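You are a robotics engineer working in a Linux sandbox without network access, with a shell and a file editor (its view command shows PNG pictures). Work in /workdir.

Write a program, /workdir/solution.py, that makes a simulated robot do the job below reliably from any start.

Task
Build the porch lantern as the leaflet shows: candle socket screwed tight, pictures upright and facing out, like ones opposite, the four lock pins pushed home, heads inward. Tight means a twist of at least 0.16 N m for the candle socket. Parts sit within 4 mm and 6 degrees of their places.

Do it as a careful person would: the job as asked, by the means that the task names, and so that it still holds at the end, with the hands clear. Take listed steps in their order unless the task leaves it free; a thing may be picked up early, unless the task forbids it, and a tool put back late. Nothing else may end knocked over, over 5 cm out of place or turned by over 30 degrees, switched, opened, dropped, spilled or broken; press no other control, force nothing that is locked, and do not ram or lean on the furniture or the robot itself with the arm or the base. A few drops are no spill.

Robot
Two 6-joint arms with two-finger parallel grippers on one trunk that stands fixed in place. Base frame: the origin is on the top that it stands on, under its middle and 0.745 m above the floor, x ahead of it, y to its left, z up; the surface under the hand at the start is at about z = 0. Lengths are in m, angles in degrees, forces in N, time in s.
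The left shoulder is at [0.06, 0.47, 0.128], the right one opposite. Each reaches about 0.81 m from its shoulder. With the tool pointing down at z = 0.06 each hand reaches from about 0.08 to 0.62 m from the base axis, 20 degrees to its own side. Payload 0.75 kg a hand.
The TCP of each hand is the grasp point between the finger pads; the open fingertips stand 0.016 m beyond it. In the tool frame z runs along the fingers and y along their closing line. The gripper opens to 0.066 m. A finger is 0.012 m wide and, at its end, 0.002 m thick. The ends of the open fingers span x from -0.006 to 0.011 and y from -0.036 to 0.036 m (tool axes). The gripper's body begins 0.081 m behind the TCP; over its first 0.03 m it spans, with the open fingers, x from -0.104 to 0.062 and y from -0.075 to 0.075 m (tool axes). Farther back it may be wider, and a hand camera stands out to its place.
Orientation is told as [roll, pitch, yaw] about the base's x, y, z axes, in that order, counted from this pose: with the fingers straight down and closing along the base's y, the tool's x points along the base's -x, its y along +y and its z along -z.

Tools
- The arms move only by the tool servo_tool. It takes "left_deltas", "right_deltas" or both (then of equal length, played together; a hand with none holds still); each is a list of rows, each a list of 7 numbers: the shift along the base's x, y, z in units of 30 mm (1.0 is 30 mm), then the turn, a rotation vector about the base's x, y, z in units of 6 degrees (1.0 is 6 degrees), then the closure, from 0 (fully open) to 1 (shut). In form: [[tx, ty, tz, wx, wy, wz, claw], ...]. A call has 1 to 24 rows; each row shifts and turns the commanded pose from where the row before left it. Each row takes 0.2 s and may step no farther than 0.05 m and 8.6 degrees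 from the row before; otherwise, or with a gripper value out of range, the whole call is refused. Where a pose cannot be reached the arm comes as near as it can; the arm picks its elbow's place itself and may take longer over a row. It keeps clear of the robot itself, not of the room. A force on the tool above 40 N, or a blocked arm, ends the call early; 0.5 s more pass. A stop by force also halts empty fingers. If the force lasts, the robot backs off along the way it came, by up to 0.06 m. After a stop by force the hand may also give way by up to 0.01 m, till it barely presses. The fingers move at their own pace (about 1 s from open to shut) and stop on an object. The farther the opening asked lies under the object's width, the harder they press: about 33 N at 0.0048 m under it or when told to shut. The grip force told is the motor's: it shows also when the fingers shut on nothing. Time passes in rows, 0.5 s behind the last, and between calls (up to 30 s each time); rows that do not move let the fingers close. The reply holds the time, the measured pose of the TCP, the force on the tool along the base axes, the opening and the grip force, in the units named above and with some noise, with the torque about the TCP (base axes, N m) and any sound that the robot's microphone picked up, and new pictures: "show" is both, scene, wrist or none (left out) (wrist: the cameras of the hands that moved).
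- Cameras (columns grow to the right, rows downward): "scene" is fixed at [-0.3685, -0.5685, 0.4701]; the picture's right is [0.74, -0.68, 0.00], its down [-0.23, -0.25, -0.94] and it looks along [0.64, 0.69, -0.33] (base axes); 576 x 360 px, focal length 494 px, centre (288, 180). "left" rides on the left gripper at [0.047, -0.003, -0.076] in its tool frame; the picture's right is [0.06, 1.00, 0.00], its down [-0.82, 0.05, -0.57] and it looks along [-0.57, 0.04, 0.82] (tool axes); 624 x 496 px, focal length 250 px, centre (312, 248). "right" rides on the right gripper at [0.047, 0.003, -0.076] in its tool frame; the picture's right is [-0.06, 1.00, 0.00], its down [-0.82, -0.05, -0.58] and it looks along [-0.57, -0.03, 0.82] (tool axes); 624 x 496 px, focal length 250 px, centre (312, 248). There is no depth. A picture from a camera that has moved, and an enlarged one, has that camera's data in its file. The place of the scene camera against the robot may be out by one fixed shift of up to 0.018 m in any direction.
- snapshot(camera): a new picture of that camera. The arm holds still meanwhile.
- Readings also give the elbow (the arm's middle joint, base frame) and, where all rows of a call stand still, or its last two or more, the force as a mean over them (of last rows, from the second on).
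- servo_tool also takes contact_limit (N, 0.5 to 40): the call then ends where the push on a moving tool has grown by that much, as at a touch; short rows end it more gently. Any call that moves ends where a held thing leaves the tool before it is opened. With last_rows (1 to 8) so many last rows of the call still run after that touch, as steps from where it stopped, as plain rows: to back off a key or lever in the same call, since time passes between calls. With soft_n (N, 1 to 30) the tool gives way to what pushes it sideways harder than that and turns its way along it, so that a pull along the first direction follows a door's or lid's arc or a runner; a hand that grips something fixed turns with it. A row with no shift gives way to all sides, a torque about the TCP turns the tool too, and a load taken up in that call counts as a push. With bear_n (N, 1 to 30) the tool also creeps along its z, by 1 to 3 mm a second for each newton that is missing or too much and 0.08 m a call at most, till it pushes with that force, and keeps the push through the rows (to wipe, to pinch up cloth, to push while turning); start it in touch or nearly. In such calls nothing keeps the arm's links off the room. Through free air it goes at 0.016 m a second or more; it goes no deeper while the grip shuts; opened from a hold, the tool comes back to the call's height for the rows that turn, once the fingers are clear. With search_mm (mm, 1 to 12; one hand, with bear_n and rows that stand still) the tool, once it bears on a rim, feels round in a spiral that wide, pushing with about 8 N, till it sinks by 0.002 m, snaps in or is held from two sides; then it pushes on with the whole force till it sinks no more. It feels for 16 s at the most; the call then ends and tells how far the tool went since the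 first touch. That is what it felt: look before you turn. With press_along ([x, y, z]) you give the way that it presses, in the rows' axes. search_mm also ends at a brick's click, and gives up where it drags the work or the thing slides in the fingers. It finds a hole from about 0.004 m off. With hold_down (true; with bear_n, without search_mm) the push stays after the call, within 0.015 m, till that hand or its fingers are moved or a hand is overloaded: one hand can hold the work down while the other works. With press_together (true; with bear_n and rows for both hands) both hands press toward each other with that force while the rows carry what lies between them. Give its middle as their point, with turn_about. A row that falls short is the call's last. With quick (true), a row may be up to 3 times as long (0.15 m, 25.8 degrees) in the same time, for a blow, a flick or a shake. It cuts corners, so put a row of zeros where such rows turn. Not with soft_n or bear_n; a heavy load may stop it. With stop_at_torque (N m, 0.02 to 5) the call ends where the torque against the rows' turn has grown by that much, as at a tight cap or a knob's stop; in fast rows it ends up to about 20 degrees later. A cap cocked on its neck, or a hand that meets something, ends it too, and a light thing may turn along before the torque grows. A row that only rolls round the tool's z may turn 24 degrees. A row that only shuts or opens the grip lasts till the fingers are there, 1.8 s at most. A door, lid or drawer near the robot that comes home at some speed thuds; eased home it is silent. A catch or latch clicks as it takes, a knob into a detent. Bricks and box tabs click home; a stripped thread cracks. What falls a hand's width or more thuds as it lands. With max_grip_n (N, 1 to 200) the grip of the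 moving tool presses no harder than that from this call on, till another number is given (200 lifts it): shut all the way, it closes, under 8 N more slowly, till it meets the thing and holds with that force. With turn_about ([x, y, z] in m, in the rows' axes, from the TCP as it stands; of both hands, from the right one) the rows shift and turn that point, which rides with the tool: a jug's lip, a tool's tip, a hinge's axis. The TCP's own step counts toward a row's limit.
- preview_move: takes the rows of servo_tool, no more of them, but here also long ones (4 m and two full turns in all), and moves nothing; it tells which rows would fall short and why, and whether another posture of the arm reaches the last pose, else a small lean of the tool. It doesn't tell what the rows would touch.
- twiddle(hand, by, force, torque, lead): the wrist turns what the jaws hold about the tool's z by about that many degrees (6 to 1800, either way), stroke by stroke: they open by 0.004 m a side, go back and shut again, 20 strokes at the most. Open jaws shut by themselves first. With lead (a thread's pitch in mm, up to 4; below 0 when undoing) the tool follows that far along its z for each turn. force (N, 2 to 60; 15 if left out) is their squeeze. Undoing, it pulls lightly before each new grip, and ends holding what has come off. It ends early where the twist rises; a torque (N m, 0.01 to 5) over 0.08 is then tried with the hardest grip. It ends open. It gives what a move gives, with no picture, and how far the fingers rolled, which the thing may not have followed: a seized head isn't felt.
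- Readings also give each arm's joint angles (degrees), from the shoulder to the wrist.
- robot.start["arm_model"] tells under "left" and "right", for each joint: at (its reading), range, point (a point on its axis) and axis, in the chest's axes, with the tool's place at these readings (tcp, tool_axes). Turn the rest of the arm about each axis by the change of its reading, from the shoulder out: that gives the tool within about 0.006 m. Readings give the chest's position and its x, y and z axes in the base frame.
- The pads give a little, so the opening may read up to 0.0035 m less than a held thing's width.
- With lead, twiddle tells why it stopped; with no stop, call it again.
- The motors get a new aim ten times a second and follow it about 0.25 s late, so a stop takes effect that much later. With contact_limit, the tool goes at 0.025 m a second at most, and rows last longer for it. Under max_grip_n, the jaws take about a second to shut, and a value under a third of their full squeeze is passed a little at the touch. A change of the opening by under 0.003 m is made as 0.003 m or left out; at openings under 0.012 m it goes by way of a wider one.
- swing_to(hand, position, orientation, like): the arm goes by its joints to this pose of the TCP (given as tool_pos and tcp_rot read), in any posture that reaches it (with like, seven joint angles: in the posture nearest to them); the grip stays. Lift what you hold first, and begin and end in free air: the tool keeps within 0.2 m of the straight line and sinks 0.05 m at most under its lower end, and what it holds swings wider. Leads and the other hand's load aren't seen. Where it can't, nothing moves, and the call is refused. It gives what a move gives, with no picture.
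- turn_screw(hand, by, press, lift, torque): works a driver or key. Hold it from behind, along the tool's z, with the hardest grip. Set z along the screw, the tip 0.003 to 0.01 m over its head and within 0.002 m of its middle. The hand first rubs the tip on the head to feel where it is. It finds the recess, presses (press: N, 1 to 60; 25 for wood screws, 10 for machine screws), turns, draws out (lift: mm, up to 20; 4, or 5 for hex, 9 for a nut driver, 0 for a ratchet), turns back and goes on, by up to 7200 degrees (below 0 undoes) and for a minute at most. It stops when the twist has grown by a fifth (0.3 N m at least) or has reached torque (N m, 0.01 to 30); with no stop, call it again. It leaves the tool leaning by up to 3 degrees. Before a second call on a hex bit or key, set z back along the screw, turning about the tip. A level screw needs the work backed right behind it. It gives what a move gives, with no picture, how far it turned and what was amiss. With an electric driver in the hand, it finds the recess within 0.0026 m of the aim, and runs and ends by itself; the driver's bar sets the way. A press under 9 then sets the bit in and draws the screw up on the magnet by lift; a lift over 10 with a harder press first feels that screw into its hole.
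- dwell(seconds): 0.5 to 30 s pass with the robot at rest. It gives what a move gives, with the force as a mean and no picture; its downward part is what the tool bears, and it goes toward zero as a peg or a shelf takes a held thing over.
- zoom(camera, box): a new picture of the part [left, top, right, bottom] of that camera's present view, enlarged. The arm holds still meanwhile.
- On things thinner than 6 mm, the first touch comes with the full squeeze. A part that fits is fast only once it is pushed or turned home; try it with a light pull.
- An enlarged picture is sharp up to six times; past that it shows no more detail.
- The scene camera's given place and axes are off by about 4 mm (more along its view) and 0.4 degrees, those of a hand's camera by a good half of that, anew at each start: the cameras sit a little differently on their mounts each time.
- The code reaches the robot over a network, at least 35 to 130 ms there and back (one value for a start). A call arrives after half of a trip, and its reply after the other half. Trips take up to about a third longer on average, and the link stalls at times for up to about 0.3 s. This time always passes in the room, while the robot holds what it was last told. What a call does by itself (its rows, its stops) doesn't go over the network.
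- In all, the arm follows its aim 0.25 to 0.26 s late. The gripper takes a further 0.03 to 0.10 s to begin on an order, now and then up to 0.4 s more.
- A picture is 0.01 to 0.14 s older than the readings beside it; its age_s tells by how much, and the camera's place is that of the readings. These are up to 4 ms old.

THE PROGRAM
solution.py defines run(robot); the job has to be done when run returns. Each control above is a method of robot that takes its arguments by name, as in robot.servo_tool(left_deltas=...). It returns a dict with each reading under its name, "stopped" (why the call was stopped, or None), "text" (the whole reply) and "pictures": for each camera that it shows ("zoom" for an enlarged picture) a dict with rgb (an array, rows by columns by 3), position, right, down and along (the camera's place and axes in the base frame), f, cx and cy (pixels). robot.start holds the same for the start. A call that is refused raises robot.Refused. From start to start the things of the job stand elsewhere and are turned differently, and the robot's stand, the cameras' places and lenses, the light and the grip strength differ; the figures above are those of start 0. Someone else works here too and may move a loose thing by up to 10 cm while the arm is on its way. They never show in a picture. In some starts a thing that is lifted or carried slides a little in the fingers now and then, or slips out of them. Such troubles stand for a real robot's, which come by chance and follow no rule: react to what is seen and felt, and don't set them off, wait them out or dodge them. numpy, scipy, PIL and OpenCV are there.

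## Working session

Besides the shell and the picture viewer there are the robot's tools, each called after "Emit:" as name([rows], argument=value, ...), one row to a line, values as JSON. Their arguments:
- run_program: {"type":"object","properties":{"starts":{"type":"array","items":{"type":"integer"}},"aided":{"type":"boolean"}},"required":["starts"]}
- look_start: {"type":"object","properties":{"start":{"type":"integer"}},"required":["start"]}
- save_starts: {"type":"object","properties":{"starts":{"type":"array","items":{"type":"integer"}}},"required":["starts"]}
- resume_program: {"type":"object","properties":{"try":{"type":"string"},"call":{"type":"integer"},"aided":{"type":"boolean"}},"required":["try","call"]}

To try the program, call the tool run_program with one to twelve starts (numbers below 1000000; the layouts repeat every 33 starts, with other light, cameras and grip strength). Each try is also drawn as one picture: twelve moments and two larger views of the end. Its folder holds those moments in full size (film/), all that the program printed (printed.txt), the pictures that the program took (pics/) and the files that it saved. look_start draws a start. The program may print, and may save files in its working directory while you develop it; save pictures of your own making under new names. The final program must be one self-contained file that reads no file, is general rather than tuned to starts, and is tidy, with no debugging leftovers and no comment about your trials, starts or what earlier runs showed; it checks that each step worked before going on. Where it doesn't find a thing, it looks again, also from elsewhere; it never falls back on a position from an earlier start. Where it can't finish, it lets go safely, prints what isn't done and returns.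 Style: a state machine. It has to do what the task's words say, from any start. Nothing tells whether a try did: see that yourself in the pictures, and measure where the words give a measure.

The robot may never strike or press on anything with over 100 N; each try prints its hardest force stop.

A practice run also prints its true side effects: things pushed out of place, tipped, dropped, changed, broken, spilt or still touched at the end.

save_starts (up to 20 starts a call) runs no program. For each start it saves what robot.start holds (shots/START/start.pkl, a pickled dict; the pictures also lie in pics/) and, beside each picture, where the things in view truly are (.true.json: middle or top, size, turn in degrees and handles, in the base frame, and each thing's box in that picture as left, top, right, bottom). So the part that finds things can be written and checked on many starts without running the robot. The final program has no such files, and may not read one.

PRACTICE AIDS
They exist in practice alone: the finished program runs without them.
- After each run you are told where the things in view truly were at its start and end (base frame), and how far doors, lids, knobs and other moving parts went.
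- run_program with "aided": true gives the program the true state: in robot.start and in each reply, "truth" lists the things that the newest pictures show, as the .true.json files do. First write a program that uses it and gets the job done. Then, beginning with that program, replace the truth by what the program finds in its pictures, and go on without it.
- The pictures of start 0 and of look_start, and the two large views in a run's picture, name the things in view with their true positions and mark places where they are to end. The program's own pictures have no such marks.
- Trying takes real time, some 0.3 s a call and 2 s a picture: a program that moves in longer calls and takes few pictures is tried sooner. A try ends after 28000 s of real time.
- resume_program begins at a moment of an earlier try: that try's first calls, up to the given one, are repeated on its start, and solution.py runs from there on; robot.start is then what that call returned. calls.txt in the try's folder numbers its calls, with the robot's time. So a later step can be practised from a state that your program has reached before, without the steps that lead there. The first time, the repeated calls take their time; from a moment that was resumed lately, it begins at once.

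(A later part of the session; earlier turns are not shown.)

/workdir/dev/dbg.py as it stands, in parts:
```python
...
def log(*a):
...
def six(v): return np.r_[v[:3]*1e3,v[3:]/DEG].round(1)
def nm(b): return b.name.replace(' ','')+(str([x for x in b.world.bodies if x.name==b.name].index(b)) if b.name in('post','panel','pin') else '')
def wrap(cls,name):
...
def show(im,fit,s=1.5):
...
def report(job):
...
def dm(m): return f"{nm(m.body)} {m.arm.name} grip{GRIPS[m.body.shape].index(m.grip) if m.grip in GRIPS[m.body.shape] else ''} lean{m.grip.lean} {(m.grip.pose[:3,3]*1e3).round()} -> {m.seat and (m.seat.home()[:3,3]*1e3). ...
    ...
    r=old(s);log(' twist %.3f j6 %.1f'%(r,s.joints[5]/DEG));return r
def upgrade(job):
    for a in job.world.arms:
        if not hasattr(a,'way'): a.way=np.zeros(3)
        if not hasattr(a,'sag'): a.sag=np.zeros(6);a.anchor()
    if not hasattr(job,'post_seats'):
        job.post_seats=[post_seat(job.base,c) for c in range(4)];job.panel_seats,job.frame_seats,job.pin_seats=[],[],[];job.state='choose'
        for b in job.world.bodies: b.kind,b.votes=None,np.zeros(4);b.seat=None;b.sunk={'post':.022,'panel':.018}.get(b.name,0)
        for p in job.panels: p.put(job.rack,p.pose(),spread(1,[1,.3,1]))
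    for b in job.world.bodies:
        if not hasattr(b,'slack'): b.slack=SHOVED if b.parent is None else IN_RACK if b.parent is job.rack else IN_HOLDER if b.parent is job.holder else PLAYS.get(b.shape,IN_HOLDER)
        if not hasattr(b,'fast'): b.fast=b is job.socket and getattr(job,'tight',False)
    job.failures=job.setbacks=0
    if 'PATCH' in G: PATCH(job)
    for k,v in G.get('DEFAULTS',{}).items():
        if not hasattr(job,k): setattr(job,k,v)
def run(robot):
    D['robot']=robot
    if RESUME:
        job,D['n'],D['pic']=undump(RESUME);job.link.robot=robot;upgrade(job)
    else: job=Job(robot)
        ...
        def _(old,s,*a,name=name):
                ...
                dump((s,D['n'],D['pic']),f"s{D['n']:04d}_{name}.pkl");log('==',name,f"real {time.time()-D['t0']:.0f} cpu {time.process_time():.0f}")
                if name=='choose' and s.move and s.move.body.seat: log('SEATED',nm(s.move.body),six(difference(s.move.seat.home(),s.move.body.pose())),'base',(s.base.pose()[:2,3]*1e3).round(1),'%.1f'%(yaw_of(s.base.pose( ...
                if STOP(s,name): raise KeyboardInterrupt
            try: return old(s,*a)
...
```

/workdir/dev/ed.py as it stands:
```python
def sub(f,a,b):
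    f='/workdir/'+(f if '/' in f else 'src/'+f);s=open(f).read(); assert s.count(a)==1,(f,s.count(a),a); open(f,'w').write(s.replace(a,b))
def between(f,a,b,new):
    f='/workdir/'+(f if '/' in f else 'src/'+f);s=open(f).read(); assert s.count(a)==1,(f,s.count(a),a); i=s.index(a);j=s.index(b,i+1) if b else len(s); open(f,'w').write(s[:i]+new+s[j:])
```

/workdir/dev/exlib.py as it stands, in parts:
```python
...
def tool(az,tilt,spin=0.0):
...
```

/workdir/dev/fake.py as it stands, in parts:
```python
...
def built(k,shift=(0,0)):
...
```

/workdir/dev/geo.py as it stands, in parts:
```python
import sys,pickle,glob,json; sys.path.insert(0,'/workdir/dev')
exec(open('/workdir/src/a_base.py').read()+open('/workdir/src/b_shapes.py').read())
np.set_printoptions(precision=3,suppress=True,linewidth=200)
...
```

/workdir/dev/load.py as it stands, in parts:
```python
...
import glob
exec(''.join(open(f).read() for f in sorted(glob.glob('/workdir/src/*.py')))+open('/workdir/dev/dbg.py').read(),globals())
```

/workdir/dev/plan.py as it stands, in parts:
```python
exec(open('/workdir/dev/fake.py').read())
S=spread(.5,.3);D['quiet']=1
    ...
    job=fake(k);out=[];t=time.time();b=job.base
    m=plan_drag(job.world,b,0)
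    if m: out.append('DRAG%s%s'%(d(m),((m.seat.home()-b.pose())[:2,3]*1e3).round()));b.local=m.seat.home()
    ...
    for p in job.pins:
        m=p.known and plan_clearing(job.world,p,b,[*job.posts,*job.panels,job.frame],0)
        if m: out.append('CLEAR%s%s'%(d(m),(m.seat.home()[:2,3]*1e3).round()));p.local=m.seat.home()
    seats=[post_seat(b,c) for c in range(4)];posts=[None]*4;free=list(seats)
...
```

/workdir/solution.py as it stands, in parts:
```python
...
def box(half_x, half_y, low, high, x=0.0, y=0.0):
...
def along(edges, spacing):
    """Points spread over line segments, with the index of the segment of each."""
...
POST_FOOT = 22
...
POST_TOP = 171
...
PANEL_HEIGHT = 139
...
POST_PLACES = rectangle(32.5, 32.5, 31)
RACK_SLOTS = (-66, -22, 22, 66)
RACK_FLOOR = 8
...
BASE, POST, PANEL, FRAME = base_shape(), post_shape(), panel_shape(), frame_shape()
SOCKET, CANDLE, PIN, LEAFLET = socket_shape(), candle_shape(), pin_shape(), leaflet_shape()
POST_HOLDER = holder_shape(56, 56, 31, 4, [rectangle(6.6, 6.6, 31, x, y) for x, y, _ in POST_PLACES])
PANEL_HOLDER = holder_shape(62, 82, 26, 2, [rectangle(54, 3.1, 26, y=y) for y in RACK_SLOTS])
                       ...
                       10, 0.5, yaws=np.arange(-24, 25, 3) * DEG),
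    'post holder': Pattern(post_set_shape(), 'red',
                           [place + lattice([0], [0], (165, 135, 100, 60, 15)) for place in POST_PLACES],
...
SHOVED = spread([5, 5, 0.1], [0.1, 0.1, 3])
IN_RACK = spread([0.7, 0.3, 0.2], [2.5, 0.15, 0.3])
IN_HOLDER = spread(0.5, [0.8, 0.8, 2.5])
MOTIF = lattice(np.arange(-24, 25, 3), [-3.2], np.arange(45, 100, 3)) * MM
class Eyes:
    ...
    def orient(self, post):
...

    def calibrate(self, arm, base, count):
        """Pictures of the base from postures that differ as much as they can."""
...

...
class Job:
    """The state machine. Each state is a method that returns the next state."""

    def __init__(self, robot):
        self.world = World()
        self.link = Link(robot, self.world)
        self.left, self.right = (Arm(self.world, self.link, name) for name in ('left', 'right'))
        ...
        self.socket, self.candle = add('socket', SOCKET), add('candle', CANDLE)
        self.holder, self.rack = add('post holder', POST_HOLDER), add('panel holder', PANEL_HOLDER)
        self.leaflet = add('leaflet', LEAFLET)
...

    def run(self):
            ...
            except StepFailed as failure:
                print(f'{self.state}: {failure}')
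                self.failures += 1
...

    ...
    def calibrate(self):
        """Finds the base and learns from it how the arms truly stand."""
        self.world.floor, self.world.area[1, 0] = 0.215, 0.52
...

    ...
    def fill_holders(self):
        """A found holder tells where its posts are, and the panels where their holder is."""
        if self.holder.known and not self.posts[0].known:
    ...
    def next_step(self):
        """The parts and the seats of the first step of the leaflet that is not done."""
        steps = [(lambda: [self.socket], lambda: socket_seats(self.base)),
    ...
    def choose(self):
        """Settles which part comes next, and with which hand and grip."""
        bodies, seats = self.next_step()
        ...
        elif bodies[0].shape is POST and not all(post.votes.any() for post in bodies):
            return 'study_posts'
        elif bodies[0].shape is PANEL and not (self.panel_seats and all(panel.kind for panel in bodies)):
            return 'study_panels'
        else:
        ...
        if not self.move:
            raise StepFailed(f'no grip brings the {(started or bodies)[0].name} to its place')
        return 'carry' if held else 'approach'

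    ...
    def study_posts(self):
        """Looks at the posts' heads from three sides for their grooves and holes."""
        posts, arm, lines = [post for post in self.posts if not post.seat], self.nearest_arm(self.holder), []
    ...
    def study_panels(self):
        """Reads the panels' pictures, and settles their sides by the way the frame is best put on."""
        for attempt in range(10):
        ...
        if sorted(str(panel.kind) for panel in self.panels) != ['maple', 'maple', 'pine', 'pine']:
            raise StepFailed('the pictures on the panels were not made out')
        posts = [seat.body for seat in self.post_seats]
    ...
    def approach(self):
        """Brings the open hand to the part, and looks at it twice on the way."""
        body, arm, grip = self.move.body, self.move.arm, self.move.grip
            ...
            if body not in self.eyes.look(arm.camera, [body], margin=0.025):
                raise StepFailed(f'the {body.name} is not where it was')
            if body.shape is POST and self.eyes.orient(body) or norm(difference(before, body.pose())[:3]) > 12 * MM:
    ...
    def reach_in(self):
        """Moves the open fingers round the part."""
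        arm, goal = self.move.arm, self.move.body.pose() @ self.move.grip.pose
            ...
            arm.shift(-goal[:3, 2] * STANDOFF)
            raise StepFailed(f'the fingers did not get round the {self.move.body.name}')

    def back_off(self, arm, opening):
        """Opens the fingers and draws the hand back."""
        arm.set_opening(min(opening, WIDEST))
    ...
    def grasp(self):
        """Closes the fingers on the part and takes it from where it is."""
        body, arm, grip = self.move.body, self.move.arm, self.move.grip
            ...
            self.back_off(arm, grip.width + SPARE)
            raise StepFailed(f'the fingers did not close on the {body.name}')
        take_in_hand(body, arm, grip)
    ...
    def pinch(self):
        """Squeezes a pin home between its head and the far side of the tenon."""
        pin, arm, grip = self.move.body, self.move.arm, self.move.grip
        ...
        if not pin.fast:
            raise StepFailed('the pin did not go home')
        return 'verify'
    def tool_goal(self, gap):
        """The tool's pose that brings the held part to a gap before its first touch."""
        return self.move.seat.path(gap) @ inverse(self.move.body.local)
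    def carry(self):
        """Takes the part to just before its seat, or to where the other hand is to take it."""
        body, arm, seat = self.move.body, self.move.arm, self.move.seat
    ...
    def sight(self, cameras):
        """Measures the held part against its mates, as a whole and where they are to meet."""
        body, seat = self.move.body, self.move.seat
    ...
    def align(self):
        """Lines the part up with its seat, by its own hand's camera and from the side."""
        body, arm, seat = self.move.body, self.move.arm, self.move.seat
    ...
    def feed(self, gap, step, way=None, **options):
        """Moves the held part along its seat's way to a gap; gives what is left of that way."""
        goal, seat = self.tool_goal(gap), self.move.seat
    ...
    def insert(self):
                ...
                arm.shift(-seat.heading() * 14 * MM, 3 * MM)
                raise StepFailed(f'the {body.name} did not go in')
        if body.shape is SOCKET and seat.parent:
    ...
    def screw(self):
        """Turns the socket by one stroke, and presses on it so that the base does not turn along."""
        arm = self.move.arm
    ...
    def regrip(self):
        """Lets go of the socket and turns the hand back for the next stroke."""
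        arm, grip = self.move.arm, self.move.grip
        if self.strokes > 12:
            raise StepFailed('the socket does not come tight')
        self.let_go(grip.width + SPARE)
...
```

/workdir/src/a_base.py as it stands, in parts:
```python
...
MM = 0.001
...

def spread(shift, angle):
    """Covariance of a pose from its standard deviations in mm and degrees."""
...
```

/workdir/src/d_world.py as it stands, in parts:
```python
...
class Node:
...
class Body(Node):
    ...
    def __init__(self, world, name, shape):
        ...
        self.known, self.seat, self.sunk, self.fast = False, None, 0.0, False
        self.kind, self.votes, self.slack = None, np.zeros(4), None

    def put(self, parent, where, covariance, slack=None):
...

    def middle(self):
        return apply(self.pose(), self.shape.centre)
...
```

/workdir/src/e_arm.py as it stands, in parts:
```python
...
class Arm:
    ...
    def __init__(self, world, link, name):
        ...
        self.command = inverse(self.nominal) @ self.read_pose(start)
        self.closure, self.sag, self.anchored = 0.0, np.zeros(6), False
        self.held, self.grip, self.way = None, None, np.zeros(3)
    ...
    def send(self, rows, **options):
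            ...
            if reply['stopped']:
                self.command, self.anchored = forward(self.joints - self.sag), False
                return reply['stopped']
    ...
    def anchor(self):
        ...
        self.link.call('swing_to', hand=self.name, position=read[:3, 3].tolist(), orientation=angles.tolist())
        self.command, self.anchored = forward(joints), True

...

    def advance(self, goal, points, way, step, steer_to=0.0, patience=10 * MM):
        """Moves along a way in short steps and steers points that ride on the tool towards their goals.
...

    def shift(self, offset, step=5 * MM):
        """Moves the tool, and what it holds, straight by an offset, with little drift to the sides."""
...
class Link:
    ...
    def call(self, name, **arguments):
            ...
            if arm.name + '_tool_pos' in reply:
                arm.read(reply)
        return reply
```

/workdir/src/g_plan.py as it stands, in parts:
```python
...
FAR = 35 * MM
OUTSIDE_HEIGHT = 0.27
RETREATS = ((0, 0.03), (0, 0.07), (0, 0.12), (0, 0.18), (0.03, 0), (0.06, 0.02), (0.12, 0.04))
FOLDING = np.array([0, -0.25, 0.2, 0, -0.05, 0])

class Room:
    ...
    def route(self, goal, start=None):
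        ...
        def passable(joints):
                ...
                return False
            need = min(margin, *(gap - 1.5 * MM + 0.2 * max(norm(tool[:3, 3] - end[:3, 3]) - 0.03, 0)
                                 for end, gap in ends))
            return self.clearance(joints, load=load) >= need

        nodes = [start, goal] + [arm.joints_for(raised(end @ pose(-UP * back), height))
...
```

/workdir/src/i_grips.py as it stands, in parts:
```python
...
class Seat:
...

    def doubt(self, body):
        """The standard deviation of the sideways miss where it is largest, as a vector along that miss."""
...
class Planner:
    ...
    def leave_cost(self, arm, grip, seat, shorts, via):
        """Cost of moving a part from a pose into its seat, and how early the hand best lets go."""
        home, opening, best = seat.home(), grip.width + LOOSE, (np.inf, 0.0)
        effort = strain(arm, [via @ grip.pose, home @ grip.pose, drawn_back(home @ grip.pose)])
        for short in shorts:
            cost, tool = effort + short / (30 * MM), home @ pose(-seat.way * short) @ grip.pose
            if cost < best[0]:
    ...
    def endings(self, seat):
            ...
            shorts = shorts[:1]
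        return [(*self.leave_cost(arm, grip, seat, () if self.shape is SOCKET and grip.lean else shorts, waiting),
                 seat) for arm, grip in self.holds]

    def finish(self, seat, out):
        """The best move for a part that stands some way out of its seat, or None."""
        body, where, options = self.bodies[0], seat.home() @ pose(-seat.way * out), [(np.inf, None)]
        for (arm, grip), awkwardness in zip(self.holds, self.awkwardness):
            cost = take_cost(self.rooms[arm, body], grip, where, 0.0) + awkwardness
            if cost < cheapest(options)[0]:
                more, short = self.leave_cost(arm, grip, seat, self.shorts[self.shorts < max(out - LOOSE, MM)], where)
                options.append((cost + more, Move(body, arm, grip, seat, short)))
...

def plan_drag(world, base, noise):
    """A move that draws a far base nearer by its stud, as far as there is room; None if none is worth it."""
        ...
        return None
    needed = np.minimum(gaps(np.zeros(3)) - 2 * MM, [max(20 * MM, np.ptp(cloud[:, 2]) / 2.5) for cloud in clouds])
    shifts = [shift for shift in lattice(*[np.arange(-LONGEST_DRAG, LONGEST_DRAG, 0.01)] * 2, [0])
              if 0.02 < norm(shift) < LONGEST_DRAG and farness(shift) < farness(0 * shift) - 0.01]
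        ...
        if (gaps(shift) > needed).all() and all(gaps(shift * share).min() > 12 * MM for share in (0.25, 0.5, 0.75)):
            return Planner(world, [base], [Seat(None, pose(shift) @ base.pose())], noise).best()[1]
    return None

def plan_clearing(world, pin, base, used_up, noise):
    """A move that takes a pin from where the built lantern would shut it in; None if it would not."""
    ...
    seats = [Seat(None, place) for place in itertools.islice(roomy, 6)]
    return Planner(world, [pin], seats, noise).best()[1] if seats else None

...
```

```bash
cd /workdir; python - <<'EOF'
import sys; sys.path.insert(0,'/workdir/dev')
from ed import *
sub('i_grips.py',"""    needed = np.minimum(gaps(np.zeros(3)) - 2 * MM, [max(20 * MM, np.ptp(cloud[:, 2]) / 2.5) for cloud in clouds])
""","""    heights = np.array([cloud[:, 2].max() for cloud in clouds])
    needed = np.minimum(gaps(np.zeros(3)) - 2 * MM, np.clip(heights / 3, 18 * MM, 60 * MM))
""")
EOF
export OMP_NUM_THREADS=1 OPENBLAS_NUM_THREADS=1
(python dev/plan.py "[2,3,12,18,23,9,6,25,27,30,31]" > /tmp/p0.txt 2>&1 &) ; (python dev/plan.py "[29,32,24,21,16,5,22,26,28,7,14]" > /tmp/p1.txt 2>&1 &) ; sleep 1
cat > /tmp/e.py <<'EOF'
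import sys; sys.path.insert(0,'/workdir/dev')
from ed import *
# world
sub('d_world.py',"        self.kind, self.votes, self.slack = None, np.zeros(4), None\n","        self.kind, self.votes, self.slack, self.last_place = None, np.zeros(4), None, None\n")
sub('d_world.py',"    def middle(self):",'''    def unseat(self):
        if self.seat:
            self.seat.body = None
        self.seat, self.fast, self.sunk = None, False, 0.0

    def lose(self):
        """Notes that the body is no longer where it was."""
        self.unseat()
        self.parent, self.local, self.known, self.last_place = None, self.pose(), False, self.middle()

    def middle(self):''')
# arm
sub('e_arm.py',"self.closure, self.sag, self.anchored = 0.0, np.zeros(6), False","self.closure, self.sag = 0.0, np.zeros(6)")
sub('e_arm.py',"self.command, self.anchored = forward(self.joints - self.sag), False","self.command = forward(self.joints - self.sag)")
sub('e_arm.py',"self.command, self.anchored = forward(joints), True","self.command = forward(joints)")
between('e_arm.py','    def advance(','    def shift(','''    def advance(self, goal, points, way, step, guided=0.0, patience=10 * MM):
        """Moves along a way in short steps and steers points that ride on the tool towards their goals.

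        Over the last stretch, which is `guided` by the work, small misses are let be. Gives what is
        left of the way, once the tool is there or has hardly followed the last `patience` of its command.
        """
        riding, sent, lefts = apply(inverse(goal), points), [0.0], []
        takeup, self.way = 0.0 if way @ self.way > 0.8 else BACKLASH, way
        while True:
            places = apply(self.pose(), riding)
            miss = (points - places).mean(0)
            left = miss @ way
            lefts.append(left)
            progress = np.interp(sent[-1] - patience, sent, lefts, left=np.inf) - left
            if left < min(step / 3, 1.2 * MM) or progress < 0.15 * patience < 0.15 * (sent[-1] - takeup):
                return left
            rotation = 0.6 * shortened(turn_vector(goal @ inverse(self.pose())), (0.25 if left > guided else 1.5) * DEG)
            aside = shortened(miss - left * way, 0 if left > guided else 1.5 * MM)
            shift = aside * min(0.7, 5 * MM / (norm(aside) + 1e-9)) + way * min(step, max(left, 1.5 * MM))
            sent.append(sent[-1] + shift @ way)
            shift += np.cross(rotation, self.pose()[:3, 3] - places.mean(0))
            aim = pose(self.command[:3, 3] + shift, turn(rotation) @ self.command[:3, :3])
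            if self.send([self.row(aim), self.row(aim)]):
                return left

''')
sub('a_base.py','def spread(','''def shortened(vector, amount):
    return vector * max(0, 1 - amount / (norm(vector) + 1e-9))


def spread(''')
sub('e_arm.py',"""                arm.read(reply)
        return reply""","""                arm.read(reply)
        for arm in self.world.arms:
            if arm.held and arm.opening < arm.grip.width - 3 * MM:
                body, arm.held = arm.held, None
                body.lose()
                raise StepFailed(f'the {body.name} slipped out of the {arm.name} hand')
        return reply""")
sub('g_plan.py',"""            need = min(margin, *(gap - 1.5 * MM + 0.2 * max(norm(tool[:3, 3] - end[:3, 3]) - 0.03, 0)
                                 for end, gap in ends))
            return self.clearance(joints, load=load) >= need
""","""            aways = [(max(norm(tool[:3, 3] - end[:3, 3]) - 0.03, 0), gap) for end, gap in ends]
            need = min(margin, *(gap - 1.5 * MM + min(0.2 + 30 * away ** 2, 0.8) * away for away, gap in aways))
            return self.clearance(joints, load=load) >= need
""")
EOF
python /tmp/e.py
cat > src/z_job.py <<'EOF'
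# ---------------------------------------------------------------- the job

TIGHT = 0.29
MOST_SETBACKS = 8
MOST_FAILURES = 30
PLAYS = {SOCKET: spread([0.3, 0.3, 1.5], 0.5), CANDLE: spread([0.5, 0.5, 2], [0.7, 0.7, 5]),
         POST: spread(0.3, [0.5, 0.5, 1.5]), PANEL: spread(0.6, 0.5), FRAME: spread(0.8, 0.4),
         PIN: spread([2, 0.4, 0.4], 3)}
JOSTLED = spread([1, 1, 0.05], [0.05, 0.05, 0.6])


class Job:
    """The state machine. Each state is a method that returns the next state.

    `choose` settles what comes next. A part goes by `approach`, `grasp`, `carry`, `align`, `insert`,
    `press`, `release` and `verify`. A state whose check fails leads to `recover`.
    """

    def __init__(self, robot):
        self.world = World()
        self.link = Link(robot, self.world)
        self.left, self.right = (Arm(self.world, self.link, name) for name in ('left', 'right'))
        self.eyes = Eyes(self.world, self.link)
        add = self.world.add
        self.base, self.frame = add('base', BASE), add('frame', FRAME)
        self.socket, self.candle = add('socket', SOCKET), add('candle', CANDLE)
        self.holder, self.rack = add('post holder', POST_HOLDER), add('panel holder', PANEL_HOLDER)
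        self.leaflet = add('leaflet', LEAFLET)
        self.posts = [add('post', POST) for _ in range(4)]
        self.panels = [add('panel', PANEL) for _ in range(4)]
        self.pins = [add('pin', PIN) for _ in range(4)]
        self.parts = [self.socket, self.candle, *self.posts, *self.panels, self.frame, *self.pins]
        self.post_seats = [post_seat(self.base, corner) for corner in range(4)]
        self.panel_seats, self.frame_seats, self.pin_seats = [], [], []
        self.state, self.move, self.passed = 'calibrate', None, set()
        self.failures, self.setbacks, self.strokes = 0, 0, 0

    def run(self):
        while self.state:
            try:
                self.state = getattr(self, self.state)()
            except (StepFailed, np.linalg.LinAlgError) as failure:
                print(f'{self.state}: {failure}')
                self.failures, self.setbacks = self.failures + 1, self.setbacks + 1
                hopeful = self.setbacks < MOST_SETBACKS and self.failures < MOST_FAILURES
                self.state = 'recover' if hopeful else 'give_up'

    # ------------------------------------------------------------ helpers

    def other(self, arm):
        return self.right if arm is self.left else self.left

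    def park(self, arm):
        joints = np.array([-25 * arm.side, -42, 108, 0, 80, 0]) * DEG
        if norm(joints - arm.joints) > 0.1:
            travel(arm, joints)

    def free_arm(self, point):
        """The empty hand that is nearest to a point, with the other one out of its way."""
        arm = nearest_arm([arm for arm in self.world.arms if not arm.held], point)
        if not self.other(arm).held:
            self.park(self.other(arm))
        return arm

    def noise(self):
        return min(0.5 * self.setbacks, 2)

    def back_off(self, arm, opening):
        """Opens the fingers and draws the hand back."""
        arm.held = None
        arm.set_opening(min(opening, WIDEST))
        arm.shift(-arm.pose()[:3, 2] * STANDOFF, 6 * MM)

    # ------------------------------------------------------------ getting to know the table

    def calibrate(self):
        """Finds the base and learns from it how the arms truly stand."""
        self.world.floor, self.world.area[1, 0] = TALLEST, 0.52
        self.base.known = False
        for arm in self.world.arms:
            arm.doubt_calibration()
            arm.anchor()
            if arm.pose()[2, 3] < 0.28:
                arm.glide(raised(arm.pose(), 0.29 - arm.pose()[2, 3]), 0.02)
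        self.park(self.right)
        for _ in range(8):
            if not self.base.known:
                self.eyes.scan(self.left, [self.base], np.array([0.34, 0.08, 0]))
        if not self.base.known:
            raise StepFailed('the base was not found')
        album = self.eyes.calibrate(self.left, self.base, 6)
        self.park(self.left)
        album += self.eyes.calibrate(self.right, self.base, 6)
        self.eyes.recalibrate(self.base, album)
        self.passed.add('calibrate')
        return 'survey'

    def survey(self):
        """Looks over the table till every thing is found, first round where a lost one was last."""
        wanted = [body for body in self.world.bodies if not body.known and body is not self.rack]
        if 'survey' in self.passed:
            wanted = [body for body in wanted if body is not self.leaflet]
        self.eyes.times_seen[:] = 0
        for view, side in enumerate([-1] * 3 + [1] * 4 + [-1, -1, 1, 1] * 3):
            missing = [body for body in wanted if not body.known]
            if not missing:
                break
            self.world.floor = min(max(2 * body.shape.half[2] for body in missing) + 0.03, TALLEST)
            focus = missing[0].last_place if view < 5 else None
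            self.eyes.scan(self.free_arm(np.array([0.3, side, 0]) if focus is None else focus), missing, focus)
            self.fill_holders()
        self.passed.add('survey')
        self.world.floor, self.world.area = 0.0, WORK_AREA
        missing = [body for body in wanted if not body.known and body is not self.leaflet]
        if missing:
            raise StepFailed(f'the {missing[0].name} was not found')
        return 'choose'

    def fill_holders(self):
        """A found holder tells where its posts are, and the panels where their holder is."""
        if self.holder.known and 'posts' not in self.passed:
            self.passed.add('posts')
            for post, place in zip(self.posts, POST_PLACES):
                post.put(self.holder, self.holder.pose() @ pose(place * MM), IN_HOLDER)
                post.sunk = POST_FOOT * MM
        if all(panel.known for panel in self.panels) and not self.rack.known:
            rails = np.array([apply(panel.pose(), UP * PANEL_HEIGHT * MM) for panel in self.panels])
            across = np.linalg.svd(rails[:, :2] - rails[:, :2].mean(0))[2][0]
            normals = np.array([panel.pose()[:2, 1] for panel in self.panels])
            normal = np.sign(normals @ across) @ normals * np.sign(across @ rails[0, :2])
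            where = pose(rails.mean(0) * (1, 1, 0), rot_z(np.arctan2(-normal[0], normal[1])))
            self.rack.put(None, where, spread([7, 5, 0.3], [0.1, 0.1, 2.5]), SHOVED)
            for panel, slot, rail in zip(self.panels, RACK_SLOTS, sorted(apply(inverse(where), rails)[:, 1] / MM)):
                lean = np.clip((slot - rail) / PANEL_HEIGHT, -3 * DEG, 3 * DEG)
                panel.put(self.rack, where @ pose(np.array([0, slot, RACK_FLOOR]) * MM, rot_x(lean)), IN_RACK)
                panel.sunk = 18 * MM

    def study_posts(self):
        """Looks at the posts' heads from three sides for their grooves and holes."""
        posts, arm, lines = [post for post in self.posts if not post.seat], self.free_arm(self.holder.middle()), []
        for _ in range(3):
            heads = np.vstack([apply(post.pose(), box(12, 12, 110, POST_TOP) * MM) for post in posts])
            self.eyes.aim(arm, heads, posts, (0.16, 0.26), lines, steep=0.65)
            self.eyes.look(arm.camera, [self.holder], heads)
            for post in posts:
                self.eyes.orient(post)
            lines.append(self.eyes.line_of_sight(arm.camera, heads))
        if not all(post.votes.any() for post in posts):
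            raise StepFailed('the grooves of the posts were not made out')
        return 'choose'

    def study_panels(self):
        """Reads the panels' pictures, and settles their sides by the way the frame is best put on."""
        for attempt in range(10):
            unread = [panel for panel in self.panels if not panel.kind]
            if not unread:
                break
            panel = max(unread, key=lambda body: norm(body.middle()[:2]))
            facing = np.sign(panel.pose()[:3, 1] @ panel.middle()) * (-1 if attempt % 3 == 2 else 1)
            motif, arm = apply(panel.pose(), MOTIF[::7] * (1, facing, 1)), self.free_arm(panel.middle())
            self.eyes.aim(arm, motif, distances=(0.2, 0.32), steep=0.85)
            self.eyes.look(arm.camera, [self.rack, *unread])
            for panel in unread:
                self.eyes.identify(panel)
        if sorted(str(panel.kind) for panel in self.panels) != ['maple', 'maple', 'pine', 'pine']:
            for panel in self.panels:
                panel.kind = None
            raise StepFailed('the pictures on the panels were not made out')
        posts = [seat.body for seat in self.post_seats]
        quarter = min((0, 1), key=lambda first: Planner(
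            self.world, [self.frame], [frame_seat(self.base, posts, first + half) for half in (0, 2)]).best()[0])
        self.frame_seats = [frame_seat(self.base, posts, quarter + half) for half in (0, 2)]
        self.panel_seats = [panel_seat(self.base, posts, (quarter + side) % 4) for side in range(4)]
        self.pin_seats = [pin_seat(post) for post in posts]
        return 'choose'

    # ------------------------------------------------------------ settling what comes next

    def next_step(self):
        """The parts and the seats of the first step of the leaflet that is not done."""
        maples, pines = ([panel for panel in self.panels if panel.kind in (kind, None)] for kind in ('maple', 'pine'))
        steps = [([self.socket], socket_seats(self.base)), ([self.candle], candle_seats(self.socket)),
                 (self.posts, self.post_seats), (maples, self.panel_seats[::2]), (pines, self.panel_seats[1::2]),
                 ([self.frame], self.frame_seats), (self.pins, self.pin_seats)]
        for parts, seats in steps:
            bodies = [body for body in parts if not body.seat]
            if bodies:
                return bodies, [seat for seat in seats if not seat.body]
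        return [], []

    def room_making_move(self):
        """A move that brings a far base nearer, or a pin out from behind it; each is tried once."""
        for body in [self.base] + self.pins * self.candle.fast:
            if body not in self.passed and not body.seat:
                self.passed.add(body)
                move = plan_drag(self.world, body) if body is self.base else \
                    plan_clearing(self.world, body, self.base, [*self.posts, *self.panels, self.frame])
                if move:
                    return move
        return None

    def choose(self):
        """Settles which part comes next, and with which hand and grip."""
        if 'calibrate' not in self.passed:
            return 'calibrate'
        if not all(body.known for body in (self.base, self.holder, *self.parts)):
            return 'survey'
        bodies, seats = self.next_step()
        started = [body for body in self.parts if body.seat and not body.fast]
        held = [arm.held for arm in self.world.arms if arm.held]
        self.move = None if held or started else self.room_making_move()
        if self.move:
            return 'approach'
        if started:
            seat = started[0].seat
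            self.move = Planner(self.world, started[:1], [seat], self.noise()).finish(seat, seat.shortfall(started[0]))
        elif not bodies:
            return 'inspect'
        elif bodies[0].shape is POST and not all(post.votes.any() for post in bodies):
            return 'study_posts'
        elif bodies[0].shape is PANEL and not self.panel_seats:
            return 'study_panels'
        else:
            self.move = plan_move(self.world, held or bodies, seats, self.noise())
        if not self.move:
            raise StepFailed(f'no grip brings the {(started or bodies)[0].name} to its place')
        return 'carry' if held else 'approach'

    # ------------------------------------------------------------ taking a part

    def approach(self):
        """Brings the open hand to the part, and looks at it twice on the way."""
        body, arm, grip = self.move.body, self.move.arm, self.move.grip
        if self.other(arm).held is not body:
            self.park(self.other(arm))
        arm.set_opening(min(grip.width + SPARE, WIDEST))
        for back in (70 * MM, STANDOFF):
            before = body.pose()
            joints = arm.joints_for(drawn_back(before @ grip.pose, back))
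            if back > STANDOFF and Room(arm).clearance(joints) < 10 * MM:
                continue
            travel(arm, joints)
            if not any(body in self.eyes.look(arm.camera, [body], margin=margin) for margin in (0.025, 0.08)):
                if body.parent is None:
                    body.lose()
                raise StepFailed(f'the {body.name} is not where it was')
            if body.shape is POST and self.eyes.orient(body) or norm(difference(before, body.pose())[:3]) > 12 * MM:
                raise StepFailed(f'the {body.name} does not stand as planned')
        return 'pinch' if isinstance(grip, Pinch) else 'grasp'

    def reach_in(self):
        """Moves the open fingers round the part."""
        arm, goal = self.move.arm, self.move.body.pose() @ self.move.grip.pose
        if arm.advance(goal, apply(goal, [PINCH]), goal[:3, 2], 3.5 * MM, patience=12 * MM) > 3 * MM:
            arm.shift(-goal[:3, 2] * STANDOFF)
            raise StepFailed(f'the fingers did not get round the {self.move.body.name}')

    def grasp(self):
        """Closes the fingers on the part and takes it from where it is."""
        body, arm, grip = self.move.body, self.move.arm, self.move.grip
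        self.reach_in()
        arm.set_opening(0)
        if abs(arm.opening + 1.2 * MM - grip.width) > 1.8 * MM:
            self.back_off(arm, grip.width + SPARE)
            raise StepFailed(f'the fingers did not close on the {body.name}')
        take_in_hand(body, arm, grip)
        giver = self.other(arm)
        if body is self.base:
            return 'drag'
        if body.seat:
            return 'screw' if body is self.socket else 'press'
        if giver.held:
            self.back_off(giver, giver.grip.width + SPARE)
            self.park(giver)
            self.eyes.look(arm.camera, [body])
            return 'choose'
        self.eyes.look(arm.camera, [body])
        arm.shift((body.pose()[:3, 2] if body.sunk else UP) * (body.sunk + HOVER))
        body.sunk = 0.0
        body.loosen(body.slack / 16)
        self.eyes.look(arm.camera, [body])
        return 'carry'

    def drag(self):
        """Slides the base over the table."""
        self.move.arm.shift((self.move.seat.home() - self.base.pose())[:3, 3] * (1, 1, 0))
        return 'release'

    def carry(self):
        """Takes the part to just before its seat, or to where the other hand is to take it."""
        body, arm, seat = self.move.body, self.move.arm, self.move.seat
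        self.park(self.other(arm))
        travel(arm, arm.joints_for((seat.home() if self.move.then else seat.waiting()) @ inverse(body.local)))
        body.loosen(body.slack / 36)
        if not self.move.then:
            return 'align' if seat.mates else 'press'
        for camera in (arm.camera, self.eyes.scene):
            self.eyes.look(camera, [body])
        self.move = self.move.then
        return 'approach'

    # ------------------------------------------------------------ putting it in

    def tool_goal(self, gap):
        """The tool's pose that brings the held part to a gap before its first touch."""
        return self.move.seat.path(gap) @ inverse(self.move.body.local)

    def sight(self, cameras):
        """Measures the held part against its mates, as a whole and where they are to meet."""
        body, seat = self.move.body, self.move.seat
        pairs = np.stack([apply(body.pose(), seat.keys), seat.targets()], axis=1)
        for camera in cameras:
            self.eyes.look(camera, [body, *seat.mates], np.vstack([body.corners(), *pairs]), 0.02)
            for pair in pairs:
                if norm(seat.doubt(body)) > 0.4 * seat.play:
                    self.eyes.look(camera, [body, *seat.mates], pair, 0.02)

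    def align(self):
        """Lines the part up with its seat, by its own hand's camera and from the side."""
        body, arm, seat = self.move.body, self.move.arm, self.move.seat
        self.sight([arm.camera, self.eyes.scene])
        for _ in range(2):
            doubt, observer = seat.doubt(body), self.other(arm)
            if norm(doubt) > 0.55 * seat.play:
                points = np.vstack([apply(body.pose(), seat.keys), seat.targets()])
                points = np.vstack([points + offset for offset in box(8, 8, -4, 12) * MM])
                future = arm.solids(arm.joints_for(self.tool_goal(self.move.short - seat.depth)))
                self.eyes.aim(observer, points, unlike=[doubt / norm(doubt)], extra=future, steep=0.4)
                self.sight([observer.camera])
        return 'insert'

    def feed(self, gap, step, way=None, **options):
        """Moves the held part along its seat's way to a gap; gives what is left of that way."""
        goal, seat = self.tool_goal(gap), self.move.seat
        keys = apply(goal @ self.move.body.local, seat.keys if seat.mates else [(0, 0, 0)])
        return self.move.arm.advance(goal, keys, seat.heading() if way is None else way, step, **options)

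    def insert(self):
        """Starts the part in its seat, and feels whether it goes in."""
        body, arm, seat = self.move.body, self.move.arm, self.move.seat
        if body.shape is PIN:
            self.feed(HOVER / 2, 2 * MM, -UP)
        else:
            if seat.lead_in:
                self.feed(seat.lead_in - 5 * MM, 2.5 * MM)
            self.feed(10 * MM, 3 * MM)
        self.sight([arm.camera])
        reach = min(seat.depth - self.move.short, 7 * MM)
        if self.feed(-reach, 1.8 * MM, guided=reach - 3 * MM) > reach - 3.5 * MM:
            raise StepFailed(f'the {body.name} did not go in')
        body.seat, seat.body = seat, body
        return 'screw' if body is self.socket else 'press'

    def press(self):
        """Moves the part on till it is home, or as near to that as the hand can go."""
        seat, short = self.move.seat, self.move.short
        beyond = 0.0 if short else 4 * MM if seat.parent and seat.way[2] else 1.5 * MM
        self.feed(short - seat.depth - beyond, 5 * MM, guided=np.inf, patience=8 * MM)
        return 'release'

    def pinch(self):
        """Squeezes a pin home between its head and the far side of the tenon."""
        pin, arm, grip = self.move.body, self.move.arm, self.move.grip
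        self.reach_in()
        arm.close_along(grip.width + 2 * MM, PINCHED, pin.seat.heading() * (grip.width - PINCHED) / 2)
        arm.set_opening(0)
        out = arm.opening + 1.2 * MM - PINCHED
        if out > -1.5 * MM:
            pin.put(pin.seat.parent, pin.seat.home() @ pose((-max(out, 0), 0, 0)), spread(0.5, 2), PLAYS[PIN])
        self.back_off(arm, arm.opening + SPARE)
        if abs(out) > 1.5 * MM:
            raise StepFailed('the pin did not go home')
        return 'verify'

    def screw(self):
        """Turns the socket by one stroke, and presses on it so that the base does not turn along."""
        arm = self.move.arm
        self.strokes += 1
        arm.relax()
        arm.push(-UP * 9 * MM)
        end = arm.joints[5] + Room(arm, [self.base]).free_roll(1, self.move.grip.width + SPARE)
        if arm.roll(end - arm.joints[5], 5 * DEG, stop_at_torque=0.1):
            arm.relax()
            arm.push(-UP * 9 * MM)
            for _ in range(int((end - arm.joints[5]) / (2 * DEG))):
                arm.roll(2 * DEG, 1.1 * DEG)
                if arm.twist() > TIGHT:
                    self.passed.add('screw')
                    break
        self.base.loosen(spread([1, 1, 0], [0, 0, 2]))
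        return 'release' if 'screw' in self.passed else 'regrip'

    def regrip(self):
        """Lets go of the socket and turns the hand back for the next stroke."""
        arm, grip = self.move.arm, self.move.grip
        self.let_go(grip.width + SPARE)
        if self.strokes % 10 == 0:
            self.socket.unseat()
            self.socket.sunk = 8 * MM
            raise StepFailed('the socket does not come tight')
        arm.roll(Room(arm, [self.base]).free_roll(-1, grip.width + SPARE), 8 * DEG)
        self.eyes.look(arm.camera, [self.socket, self.base])
        spin = yaw_of(inverse(self.socket.pose()) @ arm.pose() @ inverse(grip.pose))
        self.socket.put(self.base, self.socket.pose() @ pose(rotation=rot_z(spin)), PLAYS[SOCKET])
        return 'grasp'

    def let_go(self, opening):
        """Leaves the part in its seat or on the table."""
        body, arm, seat = self.move.body, self.move.arm, self.move.seat
        where = body.pose()
        arm.relax()
        if body.seat:
            out = max(seat.shortfall(body), 0) * (body.shape in (PIN, SOCKET))
            body.put(seat.parent, seat.home() @ pose(-seat.way * out), PLAYS[body.shape])
            self.base.loosen(JOSTLED)
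        else:
            resting = pose(where[:3, 3] * (1, 1, 0), rot_z(yaw_of(where)))
            body.put(None, resting, spread([1.5, 1.5, 0.3], [0.2, 0.2, 5]), SHOVED)
        self.back_off(arm, opening)

    def release(self):
        """Lets go; how far in the part has come is then left to the pictures."""
        body, seat = self.move.body, self.move.seat
        out = max(seat.shortfall(body), 0) if body.shape is not PIN else 0
        self.let_go(self.move.grip.width + LOOSE)
        if body.seat:
            body.loosen(spread(np.abs(seat.way) * (3 + out / MM / 2), 0))
        return 'verify'

    # ------------------------------------------------------------ checking

    def examine(self, body, arm):
        """Looks at a part, also from new places, till it is clear how it sits; False if it does not show."""
        seen, lines = False, []
        for view in range(4):
            if view > 1:
                self.eyes.aim(arm, body.corners(), [body], unlike=lines, steep=0.5)
            camera = self.eyes.scene if view == 1 else arm.camera
            seen |= body in self.eyes.look(camera, [body, self.base], body.corners(), 0.03)
            lines.append(self.eyes.line_of_sight(arm.camera, body.corners()))
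            if seen and (not body.seat or body.seat.depth_doubt(body) < MM):
                break
        return seen

    def verify(self):
        """Checks that the part sits where it should; else it is pressed again, or taken out."""
        body, seat = self.move.body, self.move.body.seat
        if not self.examine(body, self.move.arm):
            body.lose()
            raise StepFailed(f'the {body.name} is not where it was left')
        if seat:
            out = seat.shortfall(body)
            if out > seat.depth - 2 * MM:
                body.unseat()
                body.sunk = max(seat.depth + seat.lead_in - out, 0) * abs(seat.way[2])
                raise StepFailed(f'the {body.name} is not in its seat')
            body.fast = out < 2.5 * MM
            if not body.fast and out > self.move.short + 5 * MM * (body.shape is PIN):
                raise StepFailed(f'the {body.name} stands {out / MM:.0f} mm out')
            self.setbacks *= not body.fast
        return 'choose'

    def inspect(self):
        """Looks the finished lantern over, and takes the hands away."""
        arm = self.free_arm(self.base.middle())
        for pin in self.pins:
            pin.loosen(PLAYS[PIN])
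        heads = np.vstack([pin.corners() for pin in self.pins])
        self.eyes.aim(arm, heads, self.pins, (0.2, 0.35), steep=0.9)
        self.eyes.look(arm.camera, [self.frame, *self.pins])
        for pin in self.pins:
            pin.fast = pin.seat.shortfall(pin) < 3 * MM
        if not all(pin.fast for pin in self.pins):
            raise StepFailed('a pin has come out again')
        return 'finish'

    # ------------------------------------------------------------ when a step fails

    def recover(self):
        """Frees a held part from its seat, or the hand from a seated part, for a new try."""
        for arm in self.world.arms:
            arm.anchor()
            body, seat = arm.held, self.move and self.move.seat
            if body and (body.seat or body is self.base):
                self.let_go(arm.grip.width + LOOSE)
            elif body:
                body.loosen(body.slack / 9)
                if seat and seat.mates and norm((seat.waiting() - body.pose())[:3, 3]) < 0.06:
                    arm.shift(-seat.heading() * max(seat.depth + seat.lead_in + 12 * MM - seat.shortfall(body), 5 * MM))
        return 'choose'

    def give_up(self):
        """Sets down what a hand still holds."""
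        for arm in self.world.arms:
            with contextlib.suppress(StepFailed):
                if arm.held and not arm.held.seat and arm.held is not self.base:
                    set_down(arm)
            with contextlib.suppress(StepFailed):
                if arm.held:
                    self.back_off(arm, arm.grip.width + SPARE)
        return 'finish'

    def finish(self):
        for arm in self.world.arms:
            with contextlib.suppress(StepFailed):
                self.park(arm)
        undone = [body.name for body in self.parts if not body.fast]
        print('Not in place: ' + ', '.join(undone) if undone else 'The lantern is built.')
        return None


def run(robot):
    Job(robot).run()
EOF
cat > /tmp/e.py <<'EOF'
import sys; sys.path.insert(0,'/workdir/dev')
from ed import *
sub('g_plan.py',"OUTSIDE_HEIGHT = 0.27\n","OUTSIDE_HEIGHT = 0.27\nTALLEST = 0.215\n")
sub('i_grips.py',"def plan_drag(world, base, noise):","def plan_drag(world, base):")
sub('i_grips.py',"base.pose())], noise).best()[1]","base.pose())]).best()[1]")
sub('i_grips.py',"base, used_up, noise):","base, used_up):")
sub('i_grips.py',"[pin], seats, noise).best()[1] if seats","[pin], seats).best()[1] if seats")
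sub('i_grips.py',"    def doubt(self, body):",'''    def depth_doubt(self, body):
        """The standard deviation of the shortfall."""
        return np.sqrt(self.way @ body.world.doubt(self.parent, body)[:3, :3] @ self.way)

    def doubt(self, body):''')
sub('i_grips.py',"""        body, where, options = self.bodies[0], seat.home() @ pose(-seat.way * out), [(np.inf, None)]
        for (arm, grip), awkwardness in zip(self.holds, self.awkwardness):
            cost = take_cost(self.rooms[arm, body], grip, where, 0.0) + awkwardness
            if cost < cheapest(options)[0]:
""","""        out = max(out, 0)
        body, where, options = self.bodies[0], seat.home() @ pose(-seat.way * out), [(np.inf, None)]
        for (arm, grip), awkwardness in zip(self.holds, self.awkwardness):
            cost = take_cost(self.rooms[arm, body], grip, where, 0.0) + awkwardness
            if cost < cheapest(options)[0]:
""")
sub('i_grips.py',"""        home, opening, best = seat.home(), grip.width + LOOSE, (np.inf, 0.0)
""","""        home, opening, best = seat.home(), grip.width + LOOSE, (np.inf, 0.0)
        if self.shape is SOCKET and seat.parent and grip.lean:
            return best
""")
sub('i_grips.py',"""        return [(*self.leave_cost(arm, grip, seat, () if self.shape is SOCKET and grip.lean else shorts, waiting),
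                 seat) for arm, grip in self.holds]""","""        return [(*self.leave_cost(arm, grip, seat, shorts, waiting), seat) for arm, grip in self.holds]""")
sub('i_grips.py',"def plan_drag(",'''def set_down(arm):
    """Lowers what a hand holds to a free place on the table."""
    body, room = arm.held, Room(arm)
    spots = sorted(free_spots(room, body.shape.radius), key=lambda spot: norm(spot - body.middle()))
    for spot, yaw in itertools.product(spots, (0, 45, -45, 90, -90)):
        rotation = rot_z(yaw * DEG) @ body.pose()[:3, :3]
        height = HOVER - (body.shape.corners @ rotation[2]).min()
        joints = arm.joints_for(pose(spot + UP * height, rotation) @ inverse(body.local))
        if arm.room(joints) > 5 * DEG and room.clearance(joints) > TRAVEL_MARGIN:
            travel(arm, joints)
            break
    arm.shift(-UP * (body.corners()[:, 2].min() + MM))


def plan_drag(''')
sub('dev/plan.py',"plan_drag(job.world,b,0)","plan_drag(job.world,b)")
sub('dev/plan.py',"job.frame],0)\n        if m","job.frame])\n        if m")
between('dev/dbg.py','def upgrade(job):','def run(robot)','''def upgrade(job):
    job.failures=job.setbacks=0
    if 'PATCH' in G: PATCH(job)
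@wrap(Job,'verify')
def _(old,s):
    b=s.move.body
    try: return old(s)
    finally:
        if b.seat: log('SEATED',nm(b),six(difference(b.seat.home(),b.pose())),'dd %.2f'%(b.seat.depth_doubt(b)*1e3),'fast',b.fast,'base',(s.base.pose()[:2,3]*1e3).round(1),'%.1f'%(yaw_of(s.base.pose())/DEG))
@wrap(Job,'feed')
def _(old,s,*a,**k):
    r=old(s,*a,**k)
    if s.move.seat.mates and s.state=='insert' and k.get('guided'): s.move.seat.doubt(s.move.body)
    return r
@wrap(Job,'survey')
def _(old,s):
    try: return old(s)
    finally: report(s)
''')
sub('dev/dbg.py',"""                if name=='choose' and s.move and s.move.body.seat: log('SEATED',nm(s.move.body),six(difference(s.move.seat.home(),s.move.body.pose())),'base',(s.base.pose()[:2,3]*1e3).round(1),'%.1f'%(yaw_of(s.base.pose())/DEG))
""","""                if name=='approach': log('MOVE',dm(s.move))
""")
EOF
python /tmp/e.py; cat > dev/build.sh <<'EOF'
#!/bin/bash
# usage: build.sh [resume pkl|-] [stop expr over s,name] ; dev build with harness
cd /workdir; R=${1:--}; [ "$R" = "-" ] && R=None || R="'/workdir/$R'"
S=$(python - <<'PY'
import re
t=open('/workdir/src/z_job.py').read()
print([m for m in re.findall(r"    def (\w+)\(self\):",t) if f"'{m}'" in t])
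PY
)
{ cat src/*.py dev/dbg.py; echo "RESUME=$R"; echo "STOP=lambda s,name: ${2:-False}"; echo "STATES=$S"; [ -f dev/extra.py ] && cat dev/extra.py; } > solution.py
python -c "exec(open('/workdir/solution.py').read());print(STATES)"
EOF
dev/build.sh; cat /tmp/p0.txt /tmp/p1.txt; du -sh runs/031_start1 runs/030_start1; df -h /workdir | tail -1
```

```text
['calibrate', 'survey', 'study_posts', 'study_panels', 'choose', 'approach', 'grasp', 'drag', 'carry', 'align', 'insert', 'press', 'pinch', 'screw', 'regrip', 'release', 'verify', 'inspect', 'recover', 'give_up', 'finish']
124M	runs/031_start1
/dev/vda        252G  2.2G   79G   3% /du: cannot access 'runs/030_start1': No such file or directory
```

```bash
cd /workdir; python - <<'EOF'
import sys; sys.path.insert(0,'/workdir/dev')
from ed import *
sub('z_job.py',"""        arm = self.move.arm
        self.strokes += 1
""","""        arm, tight = self.move.arm, False
        self.strokes += 1
""")
sub('z_job.py',"""                if arm.twist() > TIGHT:
                    self.passed.add('screw')
                    break
""","""                tight = arm.twist() > TIGHT
                if tight:
                    break
""")
sub('z_job.py',"'release' if 'screw' in self.passed else 'regrip'","'release' if tight else 'regrip'")
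EOF
sleep 480; cat /tmp/p0.txt /tmp/p1.txt
```

```text
2 [384  49] 82 DRAGl8[-50.  30.] 0.9:l0 1.2:r24 | CLEARl0[120.  80.] 1.3:l40 1.0:l16 1.0:l16 0.9:l0 | 4.7:r30>l-40s40 5.1:r30>l64s56 3.0:r48s40 5.5:r0>l60s56 | 1.3:l-16 | 2.4!:r16s17/r16P 2.2!:l16s12/l16P 2.5!:l-16s12/l0P NONE 61s
3 [404  80] 50 DRAGl8[-50.  20.] 1.1:l0 1.1:l8 | CLEARl16[160.  80.] 1.1:l24 1.1:l24 0.9:l0 0.9:l0 | 4.4:r45>l40s32 6.9:r0>l75>r45>l32s24 4.1:r56s48 6.9:r0>l75>r56s48 | 1.2:l16 | 2.5:l24s17/l24P 2.2:l16s12/l24 2.1:l8s12/l0P 2.1:l0s12/l0P 51s
12 [415 117] 20 DRAGl8[-60.  40.] 1.9:r0Tl0 1.0:l0 | 1.1:l24 0.9:l16 0.9:l0 0.9:l0 | 3.6:r60>l24s8 7.6:r16>l75>r45>l40s32 5.9:r0>l75s56 6.2:r0>l75s56 | 1.2:l8 | 2.4:l24s12/l40P 2.2:l16s17/l16P 2.1:l0s12/l0P 2.1:l24s17/l0P 63s
18 [378 103] 58 DRAGl0[-80.  10.] 0.8:l0 0.8:l0 | 1.1:l16 1.0:l8 0.9:l0 0.9:l0 | 3.3:l40s40 8.0:r32>l90>r56s48 3.1:l40s40 5.8:r75>l24s8 | 1.1:l0 | 2.3:l24s17/l24P 2.4:l32s17/l32P 2.8:l-32s17/l0P 2.4:l40s12/l0P 55s
23 [353 128] 13 0.8:l0 1.5:r40 | CLEARl16[120.  80.] 0.9:l16 0.8:l0 0.9:l0 0.8:l0 | 1.5:l16 5.4:r0>l60s56 4.4:l56s48 5.0:l40>r75>l16 | 1.1:l0 | 2.1:l16s12/l16P 2.0:l0s12/l0P 2.0:l8s12/l0P 2.1:l16s17/l0P 59s
9 [376 126] 16 0.8:l0 0.8:l0 | CLEARl8[160.  80.] 0.9:l16 0.8:l0 0.8:l0 0.8:l0 | 2.9:l40s32 6.4:r90>l32s24 3.6:r75>l16 5.1:r30>l64s56 | 1.0:l0 | 2.2:l16s12/l24P 2.1:l16s12/l8P 2.4:l-8s17/l0P 2.6:l-32s17/l0P 57s
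6 [338 174] 7 NONE 0.9:l0 | 0.8:l0 0.7:l0 0.8:l0 0.7:l0 | 2.2:l32s24 4.3:r90>l16 2.1:l32s24 3.2:r75>l8 | 1.1:l0 | 2.0:l0s12/l0P 2.0:l0s12/l0P 2.1:l8s12/l0P 2.5:l8s12/l0P 55s
25 [199 129] 40 2.0:r16Tl0 0.9:l0 | 0.7:l0 0.7:l0 0.6:l0 0.6:l0 | 2.4:l40s32 3.6:r48s48 2.4:l40s32 3.8:r75>l8 | 1.0:l0 | 2.1:l0s12/l0P 2.0:l32s12/l0P 2.2:l0s12/l0P 3.3:l24s12/l0P 58s
29 [386   8] 52 DRAGl8[-60. -40.] 2.5:r0Tl0 1.1:l8 | 1.3:l40 1.2:l32 0.9:l8 0.9:l0 | 4.8:r30>l56s48 5.9:r0>l75s56 3.1:r48s40 6.1:r8>l75>r48s40 | 1.3:l24 | 2.3!:l24 2.5!:l24s17/r16P 2.4!:l16s12/l8P NONE 49s
32 [453 101] 46 0.9:l0 1.4:l32 | 1.1:l32 1.2:l32 0.8:l0 0.9:l0 | 3.5:l40s32 7.9:r24>l90>r45>l40s32 4.6:r64s56 8.0:r8>l75>r56s56 | 1.2:l16 | 3.6:l16Tl24s17/l24P 2.5:l32s12/l24 2.3:l8s12/l16P 2.3:l16s17/l0P 40s
24 [346  62] 85 2.1:l24Tl0 1.0:l0 | CLEARr16[120.  40.] 1.1:l32 0.8:l8 0.8:l0 0.8:l0 | 3.8:r45>l32s24 5.4:r32>l60s56 4.7:r-48s32 4.6:r30>l56s48 | 1.2:l8 | 2.3:l24s12/l-24P 2.2:l16s12/l16P 2.2:l8s12/l0P 2.2:l8s12/l0P 68s
21 [341  64] 41 DRAGl0[-70.  20.] 0.9:l0 2.6:r8Tr24 | 0.9:l16 0.8:l16 0.8:l0 0.8:l0 | 3.6:r40s40 3.6:r56s48 3.9:r45>l32s24 6.3:r32>l45>r60>l24s8 | 1.2:l0 | 2.3:l24s17/l24P 2.3:l16s12/l24 2.0:l0s12/l0P 2.2:l8s12/l0P 69s
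16 [318  41] 61 DRAGl8[-60.  50.] 1.0:l0 1.0:r16 | CLEARl16[120.  80.] CLEARr0[120. -80.] 1.2:l24 1.0:l8 0.9:l0 1.0:l8 | 4.4:r30>l-40s40 5.4:r0>l60s56 2.8:r40s40 5.9:r0>l75s56 | 1.1:l8 | 2.3:r16s12/l24P 2.0:l8s12/l24P 2.1:l8s12/l8P 2.1:l8s12/l0P 72s
5 [356 -11] 2 1.4:l0 1.0:l8 | CLEARl0[120.  80.] 1.5:l40 1.0:l24 1.0:l16 0.9:l0 | 2.2:r32s24 4.3:r48s48 2.4:r40s32 5.4:r0>l60s56 | 1.2:l24 | 2.5:l40s12/r24P 3.1:l0Tr0s12/r0P 2.2:l16s17/l16P 2.7:l-16s17/l8P 64s
22 [344  73] 80 1.2:l0 0.8:l0 | 1.0:l24 0.8:l0 0.8:l0 0.7:l0 | 4.4:r45>l48s40 5.4:r0>l60s56 3.1:r48s40 5.6:r0>l60s56 | 1.0:l0 | 2.3:l24s12/l24P 2.2:l8s17/l8P 2.2:l8s12/l0P 3.2:l32s17/l0P 58s
26 [364  99] 3 1.9:r0Tl0 0.8:l0 | 1.0:l24 0.8:l0 0.9:l0 0.8:l0 | 3.2:l40s40 7.8:r24>l90>r45>l40s32 4.0:l48s48 5.5:r0>l60s56 | 1.1:l0 | 2.3:l-24s12/l24P 2.2:l8s17/l8P 2.1:l0s12/l0P 2.4:l40s17/l0P 64s
```

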